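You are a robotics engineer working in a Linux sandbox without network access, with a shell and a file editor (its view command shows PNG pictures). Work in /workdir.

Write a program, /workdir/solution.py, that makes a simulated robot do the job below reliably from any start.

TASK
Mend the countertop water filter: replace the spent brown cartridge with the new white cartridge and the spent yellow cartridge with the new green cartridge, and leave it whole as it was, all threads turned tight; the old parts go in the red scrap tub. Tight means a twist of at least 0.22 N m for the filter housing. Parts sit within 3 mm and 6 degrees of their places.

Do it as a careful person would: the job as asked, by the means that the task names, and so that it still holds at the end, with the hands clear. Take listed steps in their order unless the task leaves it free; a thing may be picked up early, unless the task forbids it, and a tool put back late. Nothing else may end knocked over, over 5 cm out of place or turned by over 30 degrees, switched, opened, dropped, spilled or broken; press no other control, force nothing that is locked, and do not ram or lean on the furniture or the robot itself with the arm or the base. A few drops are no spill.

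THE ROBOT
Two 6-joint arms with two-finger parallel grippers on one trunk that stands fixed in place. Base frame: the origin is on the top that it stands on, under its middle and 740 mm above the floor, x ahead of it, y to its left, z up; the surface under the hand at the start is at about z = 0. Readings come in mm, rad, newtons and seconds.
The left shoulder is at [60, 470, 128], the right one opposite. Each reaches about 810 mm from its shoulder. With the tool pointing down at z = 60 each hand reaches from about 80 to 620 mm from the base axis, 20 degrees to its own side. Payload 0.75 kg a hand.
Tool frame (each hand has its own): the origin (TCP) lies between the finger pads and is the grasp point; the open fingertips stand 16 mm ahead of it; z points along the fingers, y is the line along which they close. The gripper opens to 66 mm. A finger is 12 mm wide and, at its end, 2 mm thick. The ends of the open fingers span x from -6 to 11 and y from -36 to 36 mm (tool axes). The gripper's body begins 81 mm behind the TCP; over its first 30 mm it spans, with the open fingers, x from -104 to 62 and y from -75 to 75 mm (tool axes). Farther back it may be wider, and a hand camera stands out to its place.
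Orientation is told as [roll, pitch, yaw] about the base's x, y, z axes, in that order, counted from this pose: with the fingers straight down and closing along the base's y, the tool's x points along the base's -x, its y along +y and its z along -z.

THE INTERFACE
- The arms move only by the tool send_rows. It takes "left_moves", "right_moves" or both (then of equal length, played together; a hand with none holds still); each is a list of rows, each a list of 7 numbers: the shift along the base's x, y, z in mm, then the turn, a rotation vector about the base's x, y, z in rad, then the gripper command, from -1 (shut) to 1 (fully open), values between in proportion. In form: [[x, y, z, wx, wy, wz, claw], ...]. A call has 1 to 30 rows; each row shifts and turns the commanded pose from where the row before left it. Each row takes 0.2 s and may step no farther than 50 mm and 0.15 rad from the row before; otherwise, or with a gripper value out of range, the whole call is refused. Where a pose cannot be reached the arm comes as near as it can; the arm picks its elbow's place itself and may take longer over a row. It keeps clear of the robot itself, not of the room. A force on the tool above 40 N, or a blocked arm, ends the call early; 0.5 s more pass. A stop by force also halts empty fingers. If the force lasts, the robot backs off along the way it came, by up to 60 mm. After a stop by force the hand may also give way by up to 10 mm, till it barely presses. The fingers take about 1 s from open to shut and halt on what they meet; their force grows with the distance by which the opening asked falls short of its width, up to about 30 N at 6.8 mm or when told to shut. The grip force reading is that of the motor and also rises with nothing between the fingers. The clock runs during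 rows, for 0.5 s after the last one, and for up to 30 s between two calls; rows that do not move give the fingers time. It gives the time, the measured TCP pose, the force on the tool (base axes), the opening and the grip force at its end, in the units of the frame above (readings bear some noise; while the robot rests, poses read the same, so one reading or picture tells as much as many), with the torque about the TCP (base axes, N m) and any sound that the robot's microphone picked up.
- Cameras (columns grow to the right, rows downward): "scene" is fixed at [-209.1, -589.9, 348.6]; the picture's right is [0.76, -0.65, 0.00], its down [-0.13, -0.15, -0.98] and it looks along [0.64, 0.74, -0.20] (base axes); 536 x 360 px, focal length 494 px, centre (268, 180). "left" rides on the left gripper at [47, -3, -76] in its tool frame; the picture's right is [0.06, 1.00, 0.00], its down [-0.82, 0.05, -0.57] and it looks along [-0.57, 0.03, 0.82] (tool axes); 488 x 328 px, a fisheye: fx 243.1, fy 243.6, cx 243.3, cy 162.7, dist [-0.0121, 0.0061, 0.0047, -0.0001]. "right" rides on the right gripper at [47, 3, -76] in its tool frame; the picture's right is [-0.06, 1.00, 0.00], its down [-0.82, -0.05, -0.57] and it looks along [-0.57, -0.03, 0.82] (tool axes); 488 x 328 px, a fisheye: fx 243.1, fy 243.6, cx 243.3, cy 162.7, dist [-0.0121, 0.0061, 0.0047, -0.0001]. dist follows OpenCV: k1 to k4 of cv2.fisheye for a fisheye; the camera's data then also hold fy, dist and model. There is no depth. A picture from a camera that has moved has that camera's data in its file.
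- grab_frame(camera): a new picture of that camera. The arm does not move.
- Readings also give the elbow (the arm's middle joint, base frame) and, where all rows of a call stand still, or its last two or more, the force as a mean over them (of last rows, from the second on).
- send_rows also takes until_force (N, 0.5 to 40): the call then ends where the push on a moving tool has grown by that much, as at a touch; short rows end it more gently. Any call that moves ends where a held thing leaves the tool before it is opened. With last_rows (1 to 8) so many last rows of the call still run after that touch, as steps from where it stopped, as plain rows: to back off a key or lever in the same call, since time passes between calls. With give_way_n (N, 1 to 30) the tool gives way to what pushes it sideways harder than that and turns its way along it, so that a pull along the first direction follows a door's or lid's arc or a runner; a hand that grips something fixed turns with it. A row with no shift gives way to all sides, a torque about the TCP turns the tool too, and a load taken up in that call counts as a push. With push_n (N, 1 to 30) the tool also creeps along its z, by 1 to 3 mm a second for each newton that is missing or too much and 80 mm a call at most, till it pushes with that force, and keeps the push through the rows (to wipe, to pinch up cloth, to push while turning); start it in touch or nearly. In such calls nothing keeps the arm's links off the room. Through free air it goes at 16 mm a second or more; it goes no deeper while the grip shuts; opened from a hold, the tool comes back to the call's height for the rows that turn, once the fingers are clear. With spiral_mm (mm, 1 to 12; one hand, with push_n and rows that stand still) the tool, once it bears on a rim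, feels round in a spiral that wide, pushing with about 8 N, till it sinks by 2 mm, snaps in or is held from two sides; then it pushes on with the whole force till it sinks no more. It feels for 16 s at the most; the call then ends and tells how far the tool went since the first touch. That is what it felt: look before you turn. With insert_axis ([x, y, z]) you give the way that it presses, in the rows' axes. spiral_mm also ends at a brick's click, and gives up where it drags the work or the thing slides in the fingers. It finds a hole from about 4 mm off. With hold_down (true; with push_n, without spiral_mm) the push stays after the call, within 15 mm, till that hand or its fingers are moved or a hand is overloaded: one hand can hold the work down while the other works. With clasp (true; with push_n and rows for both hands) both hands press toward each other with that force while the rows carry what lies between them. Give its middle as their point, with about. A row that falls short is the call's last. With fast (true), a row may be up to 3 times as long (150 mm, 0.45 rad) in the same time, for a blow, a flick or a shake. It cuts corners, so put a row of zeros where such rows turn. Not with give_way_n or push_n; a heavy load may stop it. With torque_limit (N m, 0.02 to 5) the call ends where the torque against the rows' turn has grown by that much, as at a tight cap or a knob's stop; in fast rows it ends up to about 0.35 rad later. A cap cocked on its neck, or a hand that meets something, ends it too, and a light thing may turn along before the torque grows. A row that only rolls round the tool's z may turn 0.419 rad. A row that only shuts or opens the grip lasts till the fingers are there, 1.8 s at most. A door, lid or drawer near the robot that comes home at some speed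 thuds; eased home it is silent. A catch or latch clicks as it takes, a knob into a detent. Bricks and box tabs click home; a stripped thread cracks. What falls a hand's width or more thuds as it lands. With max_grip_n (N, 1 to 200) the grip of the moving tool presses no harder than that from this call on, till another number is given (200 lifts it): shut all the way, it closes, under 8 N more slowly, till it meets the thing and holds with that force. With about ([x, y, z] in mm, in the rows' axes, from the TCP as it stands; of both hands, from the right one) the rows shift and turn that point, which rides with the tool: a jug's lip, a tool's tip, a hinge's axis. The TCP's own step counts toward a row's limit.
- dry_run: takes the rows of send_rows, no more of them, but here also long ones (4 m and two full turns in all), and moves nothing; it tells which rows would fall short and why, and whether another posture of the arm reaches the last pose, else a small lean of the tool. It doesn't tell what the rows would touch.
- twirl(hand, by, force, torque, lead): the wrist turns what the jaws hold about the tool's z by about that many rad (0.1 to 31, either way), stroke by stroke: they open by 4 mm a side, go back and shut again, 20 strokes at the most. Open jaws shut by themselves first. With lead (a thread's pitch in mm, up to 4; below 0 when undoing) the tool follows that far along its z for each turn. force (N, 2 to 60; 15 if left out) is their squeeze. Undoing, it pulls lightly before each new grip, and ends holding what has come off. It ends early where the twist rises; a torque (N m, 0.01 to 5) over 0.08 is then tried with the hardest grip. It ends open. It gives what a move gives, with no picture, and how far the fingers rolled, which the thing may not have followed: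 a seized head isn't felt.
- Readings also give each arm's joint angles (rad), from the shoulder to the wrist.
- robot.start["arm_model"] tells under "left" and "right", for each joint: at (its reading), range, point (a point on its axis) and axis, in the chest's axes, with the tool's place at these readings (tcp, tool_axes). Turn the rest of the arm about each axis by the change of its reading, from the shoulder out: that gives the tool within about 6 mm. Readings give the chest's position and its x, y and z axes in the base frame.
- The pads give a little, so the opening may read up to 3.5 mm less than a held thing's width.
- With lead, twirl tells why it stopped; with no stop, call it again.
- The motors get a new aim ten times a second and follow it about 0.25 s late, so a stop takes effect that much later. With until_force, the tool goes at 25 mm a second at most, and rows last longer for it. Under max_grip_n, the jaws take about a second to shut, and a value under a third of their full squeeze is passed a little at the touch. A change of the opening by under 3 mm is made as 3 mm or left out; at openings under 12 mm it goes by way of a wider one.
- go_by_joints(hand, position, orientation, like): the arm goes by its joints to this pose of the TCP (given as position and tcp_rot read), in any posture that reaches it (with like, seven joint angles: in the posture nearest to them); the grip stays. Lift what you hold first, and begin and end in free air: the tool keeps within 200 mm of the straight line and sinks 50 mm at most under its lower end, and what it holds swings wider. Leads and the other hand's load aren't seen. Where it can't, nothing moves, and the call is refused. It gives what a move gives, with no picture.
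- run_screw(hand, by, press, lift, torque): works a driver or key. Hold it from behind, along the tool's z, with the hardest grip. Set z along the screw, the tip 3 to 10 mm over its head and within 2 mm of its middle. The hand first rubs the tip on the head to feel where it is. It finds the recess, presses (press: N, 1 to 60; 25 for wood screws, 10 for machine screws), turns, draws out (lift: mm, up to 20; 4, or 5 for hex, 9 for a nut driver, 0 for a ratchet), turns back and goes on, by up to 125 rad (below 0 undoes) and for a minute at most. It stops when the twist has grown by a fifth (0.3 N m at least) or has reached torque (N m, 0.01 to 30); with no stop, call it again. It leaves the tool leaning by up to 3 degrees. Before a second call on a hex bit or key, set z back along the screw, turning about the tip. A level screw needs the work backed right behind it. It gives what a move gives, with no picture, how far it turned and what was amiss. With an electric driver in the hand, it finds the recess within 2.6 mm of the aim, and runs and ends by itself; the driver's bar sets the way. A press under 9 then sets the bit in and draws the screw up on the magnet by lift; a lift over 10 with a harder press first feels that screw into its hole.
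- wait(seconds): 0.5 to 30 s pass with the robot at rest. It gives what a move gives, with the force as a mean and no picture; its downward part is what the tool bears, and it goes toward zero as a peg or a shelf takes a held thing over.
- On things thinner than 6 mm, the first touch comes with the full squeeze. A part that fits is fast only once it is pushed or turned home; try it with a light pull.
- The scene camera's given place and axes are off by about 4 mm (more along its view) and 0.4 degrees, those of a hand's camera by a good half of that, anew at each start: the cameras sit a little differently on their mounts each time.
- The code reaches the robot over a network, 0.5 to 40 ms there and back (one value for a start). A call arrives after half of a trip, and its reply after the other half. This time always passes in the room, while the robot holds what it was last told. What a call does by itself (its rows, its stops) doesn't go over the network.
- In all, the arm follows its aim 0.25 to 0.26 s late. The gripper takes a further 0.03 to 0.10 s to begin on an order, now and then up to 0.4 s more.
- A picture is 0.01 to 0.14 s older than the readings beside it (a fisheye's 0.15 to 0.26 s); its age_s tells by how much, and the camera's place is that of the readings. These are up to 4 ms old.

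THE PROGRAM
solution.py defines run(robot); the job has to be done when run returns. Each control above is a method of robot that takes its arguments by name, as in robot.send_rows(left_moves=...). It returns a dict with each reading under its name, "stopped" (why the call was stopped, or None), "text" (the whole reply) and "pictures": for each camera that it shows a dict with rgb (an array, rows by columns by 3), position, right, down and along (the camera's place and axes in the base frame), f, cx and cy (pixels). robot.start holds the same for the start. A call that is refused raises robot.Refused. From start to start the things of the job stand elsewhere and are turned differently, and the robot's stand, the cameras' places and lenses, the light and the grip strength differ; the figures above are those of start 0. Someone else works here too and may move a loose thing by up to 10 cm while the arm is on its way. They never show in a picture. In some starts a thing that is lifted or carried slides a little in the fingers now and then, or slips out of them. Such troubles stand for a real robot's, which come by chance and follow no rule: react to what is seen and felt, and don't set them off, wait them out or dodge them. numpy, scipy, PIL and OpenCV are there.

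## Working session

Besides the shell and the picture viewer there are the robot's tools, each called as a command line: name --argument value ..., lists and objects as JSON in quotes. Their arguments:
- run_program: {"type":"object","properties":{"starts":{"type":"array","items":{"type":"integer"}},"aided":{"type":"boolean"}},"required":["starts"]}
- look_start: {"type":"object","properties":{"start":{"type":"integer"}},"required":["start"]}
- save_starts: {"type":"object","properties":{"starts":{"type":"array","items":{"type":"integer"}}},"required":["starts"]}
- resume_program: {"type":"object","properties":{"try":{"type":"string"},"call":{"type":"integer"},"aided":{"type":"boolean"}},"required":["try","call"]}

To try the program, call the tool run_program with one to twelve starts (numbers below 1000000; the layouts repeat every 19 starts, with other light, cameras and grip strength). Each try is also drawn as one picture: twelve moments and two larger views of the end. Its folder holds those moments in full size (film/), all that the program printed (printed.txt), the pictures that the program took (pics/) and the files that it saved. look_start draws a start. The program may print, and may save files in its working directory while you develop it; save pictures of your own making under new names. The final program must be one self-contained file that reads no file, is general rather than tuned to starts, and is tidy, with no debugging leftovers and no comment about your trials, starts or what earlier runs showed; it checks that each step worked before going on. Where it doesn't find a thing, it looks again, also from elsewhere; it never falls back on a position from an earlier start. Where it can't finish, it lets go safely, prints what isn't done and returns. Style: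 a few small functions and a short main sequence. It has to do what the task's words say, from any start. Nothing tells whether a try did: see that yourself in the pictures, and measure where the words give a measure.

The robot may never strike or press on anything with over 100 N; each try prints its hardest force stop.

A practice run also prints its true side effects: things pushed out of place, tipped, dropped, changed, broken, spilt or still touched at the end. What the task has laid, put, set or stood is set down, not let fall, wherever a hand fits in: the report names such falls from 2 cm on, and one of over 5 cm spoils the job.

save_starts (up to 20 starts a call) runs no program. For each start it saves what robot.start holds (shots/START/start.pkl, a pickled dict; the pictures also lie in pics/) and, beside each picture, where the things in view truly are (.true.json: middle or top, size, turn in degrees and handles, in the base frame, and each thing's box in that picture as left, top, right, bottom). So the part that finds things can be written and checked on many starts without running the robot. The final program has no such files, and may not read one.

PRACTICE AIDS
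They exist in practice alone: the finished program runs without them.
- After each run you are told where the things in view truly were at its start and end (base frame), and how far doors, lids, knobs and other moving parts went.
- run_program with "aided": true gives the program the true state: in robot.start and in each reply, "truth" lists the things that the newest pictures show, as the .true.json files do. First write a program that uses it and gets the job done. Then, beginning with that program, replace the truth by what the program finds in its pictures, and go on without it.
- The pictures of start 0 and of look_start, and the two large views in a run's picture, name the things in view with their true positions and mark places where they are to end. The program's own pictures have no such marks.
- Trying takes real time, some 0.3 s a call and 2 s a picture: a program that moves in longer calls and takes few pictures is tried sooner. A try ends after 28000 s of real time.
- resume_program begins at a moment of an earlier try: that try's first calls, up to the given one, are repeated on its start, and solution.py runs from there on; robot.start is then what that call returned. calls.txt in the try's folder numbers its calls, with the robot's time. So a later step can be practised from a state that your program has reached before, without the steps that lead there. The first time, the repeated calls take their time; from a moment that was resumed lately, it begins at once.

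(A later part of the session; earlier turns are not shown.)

```bash
cd /workdir && cat t25.py && cat lay.py && cat build.sh
```

```text
from lay import *
def job(s):
    w=world_of(s); a=w.arms[0]; line=f"{s} tub {w.tub[:2]} {np.degrees(w.tub[2]):.0f} "; t0=time.time()
    for k in SPENT:
        th=w.cartridges[k]; ang=laying_angles(w,a,th); a.held=th; th.in_hand=hold_at(ang[0],80)
        try: (R,p),room=place_in_tub(w,a)
        except Trouble: return line+'FAIL'
        ax=unit(R@th.in_hand[1]*[1,1,0]); th.foot=(p-ax*80)*[1,1,0]+UP*20.5; th.axis=ax; th.socket=None; a.held=th.in_hand=None
        line+=f'| {len(ang)} {ang[0]} room {room:.0f} at {relative(w.tub,th.at(.5))[:2].round()} h {np.degrees(np.arctan2(ax[1],ax[0])-w.tub[2])%360:.0f} '
    return line+'%.1fs'%(time.time()-t0)
if __name__=='__main__':
    from multiprocessing import Pool
    print(*Pool(2).map(job,sorted(layouts())),sep='\n')
from off import *
import os
def layouts():
    if os.path.exists('lay.pkl'): return pickle.load(open('lay.pkl','rb'))
    out={}
    for d in sorted(glob.glob('runs/0*_start*'))[::-1]:
        s=int(d.split('start')[1])%19
        if s in out or not os.path.exists(d+'/log.pkl'): continue
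        try: st,L,SN=pickle.load(open(d+'/log.pkl','rb'))
        except Exception: continue
        if 'left' not in (st.get('pictures') or {}) or 'right' not in st['pictures']: continue
        sn=[x for x in SN if x['kind']=='open_housing' and len(list(x['things'].values())[0])==6 and 'arm_model' in st]
        if sn: out[s]=({k:v for k,v in st.items() if k!='truth'},sn[0])
        else:
            sn=[x for x in SN if x['kind']=='open_housing']
            if sn and 'arm_model' in st:
                sn[0]['things']={k:(v+(0.0,)*6)[:6] for k,v in sn[0]['things'].items()}; sn[0].setdefault('back',sn[0]['filter'][0]+130); out[s]=(st,sn[0])
    pickle.dump(out,open('lay.pkl','wb')); return out
def world_of(s):
    st,snap=layouts()[s]; rb=Fake(); rb.start=st; w=World(rb); w.filter,w.tub,w.back=snap['filter'],snap['tub'],snap['back']
    for t in w.cartridges.values():
        if t.colour in NEW: t.foot=snap['things'][t.name][0]; t.lost=False
    w.set_filter(w.filter); return w
cd /workdir && cat src/[1-8]*.py > core.py && if [ "$1" = final ]; then cp core.py solution.py; else cat core.py src/9_dev.py > solution.py; fi && python3 -c "import solution" && wc -l core.py
```

```bash
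cd /workdir && cat src/1_head.py src/2_arm.py
```

```text
"""Replace the two spent cartridges of the countertop water filter.

The hand cameras survey the table; the filter's known shape serves to calibrate
both arms.  For each cartridge the nearer arm unscrews and parks the housing, lays
the spent cartridge in the tub, seats the new one and screws the housing tight.
What one arm can't reach is passed to the other by way of the table.
Lengths are in mm, angles in rad, places in the base frame.
"""
import itertools

import cv2
import numpy as np
from scipy.optimize import least_squares
from scipy.spatial.transform import Rotation

UP = np.array([0.0, 0.0, 1.0])
DOWN = np.diag([-1.0, 1.0, -1.0])   # tool axes with the fingers straight down
OPEN = 66.0

# The filter's frame lies on the table under the middle socket, with y toward the inlet.
BASE_HALF_WIDTH, BASE_ENDS, BASE_TOP, BASE_FILLET = 55.1, (-195.6, 135.3), 38.0, 8.0
SOCKETS = {"yellow": -85.0, "black": 0.0, "brown": 85.0}
SPENT, NEW = ("brown", "yellow"), ("white", "green")
LABEL_X, LABEL_HALF = -41.2, (7.1, 18.1)
NECK_TOP, SEAL_TOP, SPOUT_Y = 58.0, 42.0, -165.0
THREAD_RISE, THREAD_TURN = 9.0, 6 * np.pi
CARTRIDGE, HOUSING = (16.5, 95.0), (27.0, 112.0)   # radius, length
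COLLAR = (29.5, -3.0), (25.3, 5.0), (21.5, 14.0)   # radius and height outside, on and inside a housing's white ring
GLASS_SHIFT = 1.9   # a held housing looks that much nearer to the camera than it is
TUB_SIZE, TUB_FLOOR = np.array([160.0, 125.0, 40.0]), 4.0
TABLE_EDGE = -70.0
SEEN, FAINT = 0.4, 0.3   # the evidence from which on a thing counts as seen; white stands out least
TIGHT = 0.55   # N m as read, which includes the wrist's friction
GRIP_DEPTH, STROKE = 15.0, 5.7   # from a thing's top to the TCP; the last joint's range


class Trouble(Exception):
    """A step that can't be done."""


def rot(vector):
    return Rotation.from_rotvec(vector).as_matrix()


def unrot(matrix):
    return Rotation.from_matrix(matrix).as_rotvec()


def norm(vectors):
    return np.linalg.norm(vectors, axis=-1)


def unit(vectors):
    return vectors / (norm(vectors)[..., None] + 1e-9)


def ramp(values, low, high):
    return np.clip((values - low) / (high - low), 0, 1)


def lattice(*axes):
    return np.stack(np.meshgrid(*axes, indexing="ij"), -1).reshape(-1, len(axes))


def level(angles):
    return np.stack([np.cos(angles), np.sin(angles), np.zeros_like(angles)], -1)


def placed(pose, points):
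    """Base-frame places of points given in the frame of a flat pose (x, y, yaw)."""
    return np.asarray(points, float) @ rot(UP * pose[2]).T + [pose[0], pose[1], 0]


def relative(pose, points):
    return (np.asarray(points, float) - [pose[0], pose[1], 0]) @ rot(UP * pose[2])


# ---------------------------------------------------------------- arms

class Arm:
    """One arm: its kinematics, its calibration and moves that allow for joint friction."""

    JOINTS = [0, 1, 3, 4, 5, 6]
    STILL = np.array([1.5, 3.0, 2.5, 2.5, 2.5, 8.0]) * 1e-3   # joint errors not worth a move

    def __init__(self, robot, side):
        self.robot, self.side = robot, side
        start, model = robot.start, robot.start["arm_model"][side]
        chest, origin = np.array(start["chest axes"]).T, np.array(start["chest position"])
        self.q0, self.limits = (np.array(model[key])[self.JOINTS] for key in ("at", "range"))
        self.points = np.array(model["point"])[self.JOINTS] @ chest.T + origin
        self.axes = unit(np.array(model["axis"])[self.JOINTS] @ chest.T)
        self.tool = rot(unrot(chest @ np.array(model["tool_axes"]).T)), chest @ model["tcp"] + origin
        self.shoulder, self.hand = self.points[1], norm(self.tool[1] - self.points[4])
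        self.span = norm(np.diff(self.points[[1, 2, 4]], axis=0)).sum() - 8   # from shoulder to wrist at most
        self.spin = np.sign(self.axes[5] @ self.tool[0][:, 2])   # the last joint's way about the tool's z
        self.calibration = np.zeros(12)   # joint offsets, then the camera's turn and shift on its mount
        self.lag_up = np.array([5.0, -5.0, -3.0, 2.0, 2.0, 6.0]) * 1e-3   # command less angle, by direction
        self.lag_down = np.array([-6.0, -22.0, -18.0, -2.0, -1.0, -6.0]) * 1e-3
        self.opening, self.held = OPEN, None
        self.note(start)
        self.command, self.synced = self.angles.copy(), False
        picture = start["pictures"][side]
        R = Rotation.from_euler("xyz", start[side + "_tcp_rot"]).as_matrix() @ DOWN
        camera = rot(unrot(np.array([picture[key] for key in ("right", "down", "along")]).T))
        self.mount = R.T @ camera, R.T @ (np.array(picture["position"]) - start[side + "_position"])

    def note(self, reply):
        self.reply = reply
        self.angles = np.array(reply[self.side + "_joint angles"])[self.JOINTS]
        self.gap, self.torque = reply[self.side + "_finger_gap"], reply[self.side + "_ft_torque"][2]
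        self.stopped = reply["stopped"] or ("out of reach" if "out of reach" in reply["text"] else None)
        if self.stopped:
            self.command, self.synced = self.angles.copy(), False

    @property
    def q(self):
        """The true joint angles."""
        return self.angles + self.calibration[:6]

    def chain(self, q):
        """Tool axes, TCP, joint axes and joint points for one or many postures."""
        q = np.asarray(q)
        turns = rot((self.axes * (q - self.q0)[..., None]).reshape(-1, 3)).reshape(*q.shape, 3, 3)
        R, shift = np.broadcast_to(np.eye(3), (*q.shape[:-1], 3, 3)), 0.0
        axes, points = [], []
        for j, (axis, point) in enumerate(zip(self.axes, self.points)):
            axes.append(R @ axis)
            points.append(R @ point + shift)
            R = R @ turns[..., j, :, :]
            shift = points[-1] - R @ point
        return R @ self.tool[0], R @ self.tool[1] + shift, np.stack(axes, -2), np.stack(points, -2)

    def pose(self, q=None):
        return self.chain(self.q if q is None else q)[:2]

    def camera(self, angles, calibration):
        R, p = self.pose(angles + calibration[:6])
        return R @ rot(calibration[6:9]) @ self.mount[0], p + R @ (self.mount[1] + calibration[9:])

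    def solve(self, R, p, seed=None):
        """The posture that puts the tool at a pose, or None."""
        wrist = p - R[:, 2] * self.hand - self.shoulder
        if norm(wrist) > self.span:
            return None
        if seed is None:
            was = self.points[4] - self.shoulder
            swing = np.arctan2(np.cross(was, wrist) @ self.axes[0], was[:2] @ wrist[:2])
            q = np.array([self.q0[0] + swing, 0.1, 1.4, 0.0, 1.6, 0.0])
            twist = self.pose(q)[0].T @ R
            q[5] = np.arctan2(twist[1, 0] - twist[0, 1], twist[0, 0] + twist[1, 1]) * self.spin
        else:
            q = np.array(seed)
        for _ in range(30):
            now, tcp, axes, points = self.chain(q)
            jacobian = np.vstack([np.cross(axes, tcp - points).T / 300, axes.T])
            error = np.r_[(p - tcp) / 300, unrot(R @ now.T)]
            if norm(error) < 1e-4:
                if seed is None:
                    q[5] = (q[5] + np.pi) % (2 * np.pi) - np.pi
                reading = q - self.calibration[:6]
                inside = (reading > self.limits[:, 0] + 0.06) & (reading < self.limits[:, 1] - 0.06)
                return q if inside.all() else None
            step = np.linalg.solve(jacobian.T @ jacobian + 1e-6 * np.eye(6), jacobian.T @ error)
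            q += step * min(1, 0.4 / abs(step).max())
        return None

    def reach(self, R, p, seed=None, most=0.3):
        """Like solve, but where the arm is too short the tool leans about its tip."""
        for lean in np.arange(0, most + 0.005, 0.01):
            leaning = rot(lean * unit(np.cross(p - self.shoulder, UP))) @ R
            q = self.solve(leaning, p + (R - leaning) @ self.tip, seed)
            if q is not None or norm(p - R[:, 2] * self.hand - self.shoulder) < self.span:
                return q
        return None

    @property
    def tip(self):
        """The foot of what is held, or else the TCP, in the tool's frame."""
        return self.held.in_hand[0] if self.held else np.zeros(3)

    @property
    def tip_place(self):
        R, p = self.pose()
        return p + R @ self.tip

    def holds(self, thing):
        return abs(self.gap - 2 * thing.radius + 2) < 4

    def sync(self):
        """Make the robot's commanded pose known again; only in free air."""
        if not self.synced:
            command = self.angles + (self.lag_up + self.lag_down) / 2
            R, p = self.pose(command)
            self.note(self.robot.go_by_joints(
                hand=self.side, position=p.tolist(), like=self.reply[self.side + "_joint angles"],
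                orientation=Rotation.from_matrix(R @ DOWN.T).as_euler("xyz").tolist()))
            self.command, self.synced = command, True

    def send(self, commands, **options):
        """Play commanded joint angles, one set a row. False if the robot stopped early."""
        R, p = self.pose(np.vstack([self.command, commands]))
        rows = np.c_[np.diff(p, axis=0), unrot(R[1:] @ R[:-1].transpose(0, 2, 1)),
                     np.full(len(commands), 2 * self.opening / OPEN - 1)]
        for first in range(0, len(rows), 30):
            reply = self.robot.send_rows(**{self.side + "_moves": rows[first:first + 30].tolist()}, **options)
            self.command = np.array(commands[:first + 30][-1])
            self.note(reply)
            if self.stopped:
                return False
        return True

    def play(self, commands):
        if not self.send(commands + commands[-1:]):
            raise Trouble(f"the {self.side} arm was stopped: {self.stopped}")

    def follow(self, postures, learn=True):
        """Pass through postures, one a row, leading each joint by its friction lag."""
        before, reached, lag = self.angles, self.q, self.command - self.angles
        commands = []
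        for q in postures:
            moves = abs(q - reached) > self.STILL
            lag = np.where(moves, np.where(q > reached, self.lag_up, self.lag_down), lag)
            reached = np.where(moves, q, reached)
            commands.append(reached - self.calibration[:6] + lag)
        self.play(commands)
        if learn:
            seen, moved = self.command - self.angles, self.angles - before
            rising = lag == self.lag_up
            self.lag_up = np.where(rising & (moved > 0.002), seen, np.maximum(self.lag_up, seen))
            self.lag_down = np.where(~rising & (moved < -0.002), seen, np.minimum(self.lag_down, seen))

    def swing(self, goal, step=28.0):
        """Go to a posture, straight in the joints."""
        R, p = self.pose(np.linspace(self.q, goal, 12))
        turn = norm(unrot(R[1:] @ R[:-1].transpose(0, 2, 1))).max()
        rows = int(11 * max(norm(np.diff(p, axis=0)).max() / step, turn / 0.095) * 1.25) + 1
        self.follow(self.q + np.outer(eased(rows), goal - self.q))

    def line(self, R, p, step=14.0, learn=True):
        """Go to a pose along a straight line."""
        R0, p0 = self.pose()
        turn, postures = unrot(R @ R0.T), [self.q]
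        for part in eased(int(max(norm(p - p0) / step, norm(turn) / 0.07) * 1.25) + 1):
            postures.append(self.reach(rot(turn * part) @ R0, p0 + (p - p0) * part, postures[-1]))
            if postures[-1] is None:
                raise Trouble(f"a place is out of the {self.side} arm's reach")
        self.follow(postures[1:], learn)

    def settle(self, R, p, within=0.8):
        """Creep in free air till the tool's tip is at its place."""
        for _ in range(5):
            now, tcp, axes, points = self.chain(self.q)
            miss = p + R @ self.tip - tcp - now @ self.tip
            tilt = 0 if self.solve(R, p, self.q) is None else norm(unrot(R @ now.T)[:2])
            levers = np.cross(axes, tcp + now @ self.tip - points)[3:5, :2]
            bend = np.linalg.lstsq(levers.T, miss[:2], rcond=0.2)[0]   # the wrist has the least friction
            if abs(miss[2]) > 4 or tilt > 0.016 or norm(miss[:2]) > 3:
                self.line(R, p)
            elif norm(miss[:2]) > within and (abs(bend) > self.STILL[3:5]).any():
                self.follow([self.q + np.r_[0, 0, 0, bend, 0]])
            else:
                return

    def shift(self, way, step=6.0):
        """Shift the commanded pose, whatever the tool touches."""
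        (R, p), commands = self.pose(self.command), [self.command]
        for part in np.linspace(0, 1, int(norm(way) / step) + 2)[1:]:
            commands.append(self.reach(R, p + way * part, commands[-1]))
            if commands[-1] is None:
                raise Trouble(f"a place is out of the {self.side} arm's reach")
        self.play(commands[1:])

    def lower(self, height):
        """Go on down till the tool's tip meets something, expected at a height. Gives how far above that it is."""
        stalls = 0
        while stalls < (1 if self.tip_place[2] < height + 4 else 2) and self.tip_place[2] > height - 30:
            was = self.tip_place[2]
            self.shift(-4 * UP, 2.1)
            stalls = stalls + 1 if was - self.tip_place[2] < 1.2 else 0
        return self.tip_place[2] - height

    def relax(self):
        """Stop pressing, and stay."""
        self.send([self.angles + (self.lag_up + self.lag_down) / 2] * 2)

    def roll(self, angle, rise=0.0, step=0.38, **options):
        """Turn the last joint to an angle while the tool rises. False if the robot stopped early."""
        rows = int(abs(angle - self.command[5]) / step) + 1
        R, p = self.pose(self.command)
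        goal = self.solve(R, p + UP * rise, self.command)
        goal = self.command.copy() if goal is None else goal
        goal[5] = angle
        return self.send(np.linspace(self.command, goal, rows + 1)[1:], **options)

    def grip(self, opening, **options):
        self.opening = opening
        self.send([self.command] * 2, **options)

    def look(self):
        self.note(self.robot.wait(seconds=0.5))   # a picture is older than the readings
        return View(self, self.robot.grab_frame(camera=self.side)["pictures"][self.side])


def eased(rows):
    """Parts of the way after each row of a move that starts and ends gently."""
    parts = np.arange(1, rows + 1) / rows
    return parts - 0.25 * np.sin(2 * np.pi * parts) / (2 * np.pi)
```

```bash
cd /workdir && cat src/4_world.py src/5_moves.py src/6_looks.py
```

```text
# ---------------------------------------------------------------- what stands where

class World:
    """The arms and all that is known about the things on the table."""

    def __init__(self, robot):
        self.arms = [Arm(robot, side) for side in ("left", "right")]
        self.mishaps = Trouble, robot.Refused
        self.filter = self.tub = self.back = None
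        self.housings = {key: Thing(f"housing of the {key} cartridge", HOUSING) for key in SOCKETS}
        self.cartridges = {key: Thing(f"{key} cartridge", CARTRIDGE, colour=key)
                           for key in (*SOCKETS, *NEW)}
        for key in SOCKETS:
            for thing in (self.housings[key], self.cartridges[key]):
                thing.socket, thing.lost = key, False
        self.mast = Thing("mast", (20, 520), UP * 100, unit(np.array([-0.38, 0, 1])))
        self.fixtures = [self.mast, Thing("mast foot", (49, 48), np.zeros(3)), Thing("mast joint", (38, 110), np.zeros(3))]
        self.fixtures += [Thing("arm foot", (110, 130), arm.shoulder * [1, 1, 0]) for arm in self.arms]

    def other(self, arm):
        return self.arms[arm is self.arms[0]]

    def nearest(self, place):
        return min(self.arms, key=lambda arm: norm(arm.shoulder[:2] - place[:2]))

    def things(self):
        return [t for t in (*self.housings.values(), *self.cartridges.values()) if t.foot is not None]

    def seat(self, key, thing):
        """Where a thing's foot lies when it is home in a socket."""
        return placed(self.filter, [0, SOCKETS[key], BASE_TOP if thing.colour else SEAL_TOP])

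    def set_filter(self, pose):
        self.filter = pose
        for thing in (*self.housings.values(), *self.cartridges.values()):
            if thing.socket and thing.in_hand is None:
                thing.foot, thing.axis = self.seat(thing.socket, thing) + UP * thing.rise, UP

    def filled(self, key):
        return any(one.socket == key for one in self.cartridges.values())

    def sealed(self):
        """Places along the filter of the cartridges that still stand as they were made."""
        return [y for key, y in SOCKETS.items() if self.cartridges[key].socket and self.housings[key].socket
                and self.housings[key].in_hand is None]

    def screens(self):
        return [t for t in self.things() if t.in_hand is None and not (t.colour and t.socket
                                                                       and self.housings[t.socket].socket)]

    def in_tub(self, places):
        local = relative(self.tub, np.c_[places, np.zeros(len(places))])
        return (abs(local[:, :2]) < TUB_SIZE[:2] / 2).all(1)

    def floor(self, places):
        """The height of what a thing would rest on."""
        local = relative(self.filter, np.c_[places, np.zeros(len(places))])[:, :2] - [0, np.mean(BASE_ENDS)]
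        on_base = (abs(local) < [BASE_HALF_WIDTH - 5, np.ptp(BASE_ENDS) / 2 - 5]).all(1)
        return np.maximum(self.in_tub(places) * TUB_FLOOR, on_base * BASE_TOP)

    def vacant(self, points, *ignored):
        """How far points are from all that stands on the table."""
        others = [t for t in self.things() + self.fixtures if t not in ignored and t.in_hand is None and not t.lost]
        distances = [thing.distance(points) for thing in others]
        local = relative(self.filter, points)
        for middle, half in (([0, np.mean(BASE_ENDS), 19], [55, np.ptp(BASE_ENDS) / 2, 19]), ([0, 144, 19], [7, 10, 7]),
                             ([0, SPOUT_Y, 110], [7, 7, 70]), ([0, SPOUT_Y - 40, 180], [8, 42, 29]),
                             ([140, SPOUT_Y - 5, 13], [45, 150, 14])):   # base, inlet, spout, seal board
            distances.append(box_distance(abs(local - middle) - half))
        local = relative(self.tub, points)
        wall = abs((abs(local[..., :2]) - TUB_SIZE[:2] / 2 + 2).max(-1)) - 2
        distances.append(box_distance(np.stack([wall, local[..., 2] - TUB_SIZE[2]], -1)))
        leaflet = self.back + 0.4 * points[..., 2] - points[..., 0]   # it leans back behind the work
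        distances.append(box_distance(np.stack([leaflet, points[..., 2] - 270], -1)))
        return np.min(distances, axis=0)


# ---------------------------------------------------------------- planning moves

def outline(arm, opening):
    """Points on the hand and on what it holds, in the tool's frame."""
    back, wide, out, side = lattice(np.linspace(0, 1, 8), [0, 1], [0, 1], [-1, 1]).T
    fingers = np.c_[np.where(wide, 11 + 10 * back, -6 - 18 * back), side * (opening / 2 + 1 + 41 * back * out),
                    15 - 96 * back]
    body = lattice(np.linspace(-104, 62, 7), np.linspace(-75, 75, 7), [-81, -111])
    camera = lattice([45, 72], [-22, 0, 22], [-62, -90])
    wrist = (45 * level(np.arange(8) * np.pi / 4) - UP * np.array([150, 200])[:, None, None]).reshape(-1, 3)
    points = [fingers, body, camera, wrist]
    if arm.held:
        foot, axis = arm.held.in_hand
        ring = arm.held.radius * level(np.arange(8) * np.pi / 4) @ frame(axis).T
        points += [foot + ring + axis * along for along in np.linspace(0, arm.held.length, 5)]
    return np.vstack(points)


def clearance(world, arm, postures, *ignored, opening=None):
    """How far the arm and its load stay from everything, for each posture."""
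    R, p, _, joints = arm.chain(np.array(postures))
    points = outline(arm, opening or arm.gap) @ R.transpose(0, 2, 1) + p[:, None]
    forearm = np.linspace(joints[:, 2], joints[:, 4], 12, axis=1)
    rooms = world.vacant(points, *ignored), world.vacant(forearm) - 40, world.mast.distance(forearm) - 65
    return np.hstack(rooms).min(1)


def hand_height(arm, R):
    """How far the lowest point of the hand or its load lies under the TCP."""
    return -(outline(arm, arm.gap) @ R[2]).min()


def frame(axis, side=np.array([0.0, 1.0, 0.0])):
    """Axes with z along an axis and y nearest to a side."""
    across = unit(np.cross(side, axis))
    return np.stack([across, np.cross(axis, across), axis], 1)


def tool_poses(foot, axis, hold, lean=0.0):
    """The tool's poses from above that put a thing, held in a given way, at a pose."""
    upright = axis[2] > 0.9
    own = frame(axis) if upright else frame(axis, unit(np.cross(UP, axis)))
    turns = np.linspace(0, 2 * np.pi, 24 if upright else 2, endpoint=False) + lean
    return [(R, foot - R @ hold[0]) for R in own @ rot(np.outer(turns, UP)) @ frame(hold[1]).T if R[2, 2] < -0.45]


def choose(world, arm, poses, way, *ignored, opening=None, costs=0.0):
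    """The index of the roomiest of some tool poses, and its room; way(R) leads from each into free air."""
    rooms, scores = np.full((2, len(poses)), -np.inf)
    body = outline(arm, OPEN)
    body = body[body[:, 2] < -40]
    for index, (R, p) in enumerate(poses):
        q = arm.solve(R, p)
        near = None if q is None else arm.reach(R, p + way(R), q, 0.12)
        if near is not None and abs(q[5]) < 2.85:
            low = body @ R[2] + p[2]
            rooms[index] = min(low.min(), *clearance(world, arm, np.linspace(q, near, 4), *ignored, opening=opening))
            facing = -R[:, 0] @ level(world.filter[2])   # from the labels' side the camera sees the most
            scores[index] = min(rooms[index], 12) + 0.1 * min(rooms[index], 50) + 3 * facing - 2 * abs(q[3])
    best = np.argmax(scores - costs) if poses else None
    return best, rooms[best] if poses else -np.inf


def path_margin(world, arm, path):
    """By how much a path beats the room that it should have; on the way up and down, its ends' room will do."""
    up, across, down = (clearance(world, arm, np.linspace(a, b, count)) for a, b, count in zip(path, path[1:], (6, 25, 6)))
    return min(up.min() - min(up[0] - 2, 20), across.min() - 20, down.min() - min(down[-1] - 2, 20))


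def travel(world, arm, R, p):
    """Bring the tool to a pose: up, across and down, clear of everything."""
    arm.sync()
    ends, best = [(arm.pose(), arm.q), ((R, p), arm.reach(R, p))], (-np.inf, None)
    if ends[1][1] is None:
        raise Trouble(f"a place is out of the {arm.side} arm's reach")
    for height, pull in sorted(lattice([45, 85, 130, 175, 225, 280][0 if arm.held else 2:], [0, 50, 110]).tolist(), key=sum):
        vias = []
        for (axes, place), q in ends:
            rise = max(0, height + hand_height(arm, axes) - place[2])
            vias.append(arm.reach(axes, place + UP * rise + unit((arm.shoulder - place) * [1, 1, 0]) * pull, q))
        if all(via is not None for via in vias):
            path = [arm.q, *vias, ends[1][1]]
            best = max(best, (path_margin(world, arm, path), path), key=lambda found: found[0])
            if best[0] >= 0:
                break
    if best[0] < -15:
        raise Trouble(f"the {arm.side} arm has no clear way")
    for straight, q in zip((True, False, True), best[1][1:]):
        if abs(q - arm.q).max() > 0.03:
            arm.line(*arm.pose(q)) if straight else arm.swing(q)


def rest(world, arm):
    """Take an arm out of the way."""
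    place = arm.shoulder * [1, 0.9, 0] + [200, 0, 290]
    if norm(arm.pose()[1] - place) > 40:
        travel(world, arm, DOWN, place)


def free_spots(world, thing, near, *arms):
    """Good places on the table to stand a thing, within reach of some arms, the best first."""
    spots = lattice(np.arange(10, 400, 12.0), np.arange(-360, 361, 12.0), [0.0])
    room = np.min([world.vacant(spots + UP * z, thing) for z in (20, 100)], axis=0) - thing.radius
    score = np.minimum(room, 70) - 0.08 * norm(spots - near)
    for arm in arms:
        out = norm((spots - arm.shoulder)[:, :2])
        score -= 0.5 * np.maximum(out - 520, 0) + np.maximum(260 - out, 0)
    usable = (room > 20) & ~world.in_tub(spots[:, :2])
    return [spots[index] for index in peaks(spots, (score + 1000) * usable, 16, 30.0)]


# ---------------------------------------------------------------- looking

def look(arm):
    """A picture from where the hand is; it also tells how a held thing sits."""
    view = arm.look()
    if arm.held:
        if not arm.holds(arm.held):
            raise Trouble(f"the {arm.held.name} has left the {arm.side} hand")
        measure_hold(view, arm.held)
        view.hide(arm.held)
    return view


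def look_round(arm, count):
    """Pictures all round the hand, by turning its last joint."""
    views = []
    for angle in np.linspace(-1, 1, count) * np.pi * (count - 1) / count * (1 if arm.q[5] < 0 else -1):
        arm.roll(angle)
        views.append(look(arm))
    return views


def lookout(arm):
    return np.array([200, 0.4 * arm.shoulder[1], 330 if arm.held else 300])


def search(world, place, name, find):
    """Look from over a place, then from both lookouts, till find(views, radius) succeeds."""
    if place is not None:
        arm = world.nearest(place)
        rest(world, world.other(arm))
        away = (place - arm.shoulder) * [1, 1, 0]
        over = arm.shoulder * [1, 1, 0] + unit(away) * np.clip(norm(away) - 40, 250, 490) + UP * 250
        travel(world, arm, DOWN, over + UP * (30 if arm.held else 0))
        if find(look_round(arm, 6), 170):
            return
    views = []
    for arm in world.arms:
        rest(world, world.other(arm))
        travel(world, arm, DOWN, lookout(arm))
        views += look_round(arm, 6)
    if not find(views, 450):
        raise Trouble(f"the {name} isn't in sight")


def find_tub(world, views):
    tub, score = find_slab(views, "red", TUB_SIZE[2] - 3, TUB_SIZE[:2])
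    if score > 0.35:
        corners = placed(tub, lattice([-0.5, 0.5], [-0.5, 0.5], [0]) * TUB_SIZE)
        world.tub, world.back = tub, max(world.back or 0, world.filter[0] + 130, corners[:, 0].max() + 10)
    return score > 0.35


def find_loose(world, views, thing, radius):
    """Look for a thing that stands or lies near its last place, or has dropped into a socket. True if it is seen."""
    middle = np.array([200.0, 0, 0]) if radius > 400 else thing.at(0.5)
    found = [(*find_thing(world, views, thing, middle, radius, False), None)]
    for key in SOCKETS:
        if thing.colour and world.housings[key].socket is None and not world.filled(key):
            found.append((rate_in_socket(world, views, thing, key), world.seat(key, thing), UP, key))
    if max(one[0] for one in found) < thing.seen + 0.2:
        found.append((*find_thing(world, views, thing, middle, radius, True), None))
    score, *state = max(found, key=lambda one: one[0])
    if score > thing.seen:
        (thing.foot, thing.axis, thing.socket), thing.lost = state, False
        if thing.colour and thing.lying and upside_down(views, thing):
            thing.turn_over()
        world.back = max(world.back, thing.foot[0] + 40)
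    elif score > 0.2 and radius > 400:   # worth a closer look
        thing.foot, thing.axis = state[:2]
    return not thing.lost


def overview(world):
    """Look round from both lookouts, further places if need be, till the filter and the tub are found."""
    for offset in ([0, 0, 0], [80, 0, 0], [-60, 0, 40]):
        views = []
        for arm in world.arms:
            arm.calibration[:] = 0
            arm.sync()
            arm.line(arm.pose()[0], arm.pose()[1] * [1, 1, 0] + UP * 290)
            arm.swing(arm.reach(DOWN, lookout(arm) + offset))
        for arm in world.arms:
            views += look_round(arm, 6)
        if calibrate(world, views) and find_tub(world, views):
            return views
    raise Trouble("the filter and the tub aren't both in sight")


def survey(world):
    """Calibrate both arms and find everything on the table."""
    views, close = overview(world), []
    for arm, key in zip(world.arms[::-1], ("yellow", "brown")):
        rest(world, world.other(arm))
        travel(world, arm, DOWN, placed(world.filter, [-10, SOCKETS[key], 235]))
        close += look_round(arm, 4)
        align_filter(world, views + close, (12, 8, 5, 3), world.arms)
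    find_tub(world, views)
    for key in NEW:
        find_loose(world, views, world.cartridges[key], 450)


def locate(world):
    """Seek all things whose places aren't known."""
    for thing in (*world.housings.values(), *world.cartridges.values()):
        if thing.lost:
            search(world, None if thing.foot is None else thing.at(0.5), thing.name,
                   lambda views, radius: find_loose(world, views, thing, radius))


def track(world, arm, thing):
    """Refine a loose thing's pose by a picture from close by."""
    views, lying = [look(arm)], thing.lying
    score, foot, axis = find_thing(world, views, thing, thing.at(0.5), 20, lying)
    if score < thing.seen or score < 0.6 and find_thing(world, views, thing, foot, 120, lying)[0] > score + 0.12:
        thing.lost = True
        raise Trouble(f"the {thing.name} isn't where it was")
    was, thing.foot, thing.axis = thing.axis, foot, axis
    if thing.colour and axis @ was < 0:
        thing.turn_over()
    if thing.colour in NEW and lying and upside_down(views, thing):
        thing.turn_over()


def track_filter(world, arm):
    """Refine the filter's pose by a picture from close by, which is returned."""
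    was, view = world.filter, look(arm)
    if not align_filter(world, [view], (8, 5, 3)):
        world.set_filter(was)
        search(world, placed(was, [0, 0, 0]), "filter", lambda views, _: find_filter(world, views))
        raise Trouble("the filter isn't where it was")
    return view


def check_tub(world, arm):
    cells = placed(world.tub, lattice(np.linspace(-0.4, 0.4, 13), np.linspace(-0.38, 0.38, 9), [0]) * TUB_SIZE)
    views = [look(arm)]
    red, brown, yellow = (table_map(views, colour, 20, cells[:, :2]) for colour in ("red", "brown", "yellow"))
    if (np.max([red, brown, yellow], axis=0) < -0.6).sum() > 0.25 * (red > 0).sum():
        search(world, placed(world.tub, [0, 0, 0]), "tub", lambda views, _: find_tub(world, views))
        raise Trouble("the tub isn't where it was")
```

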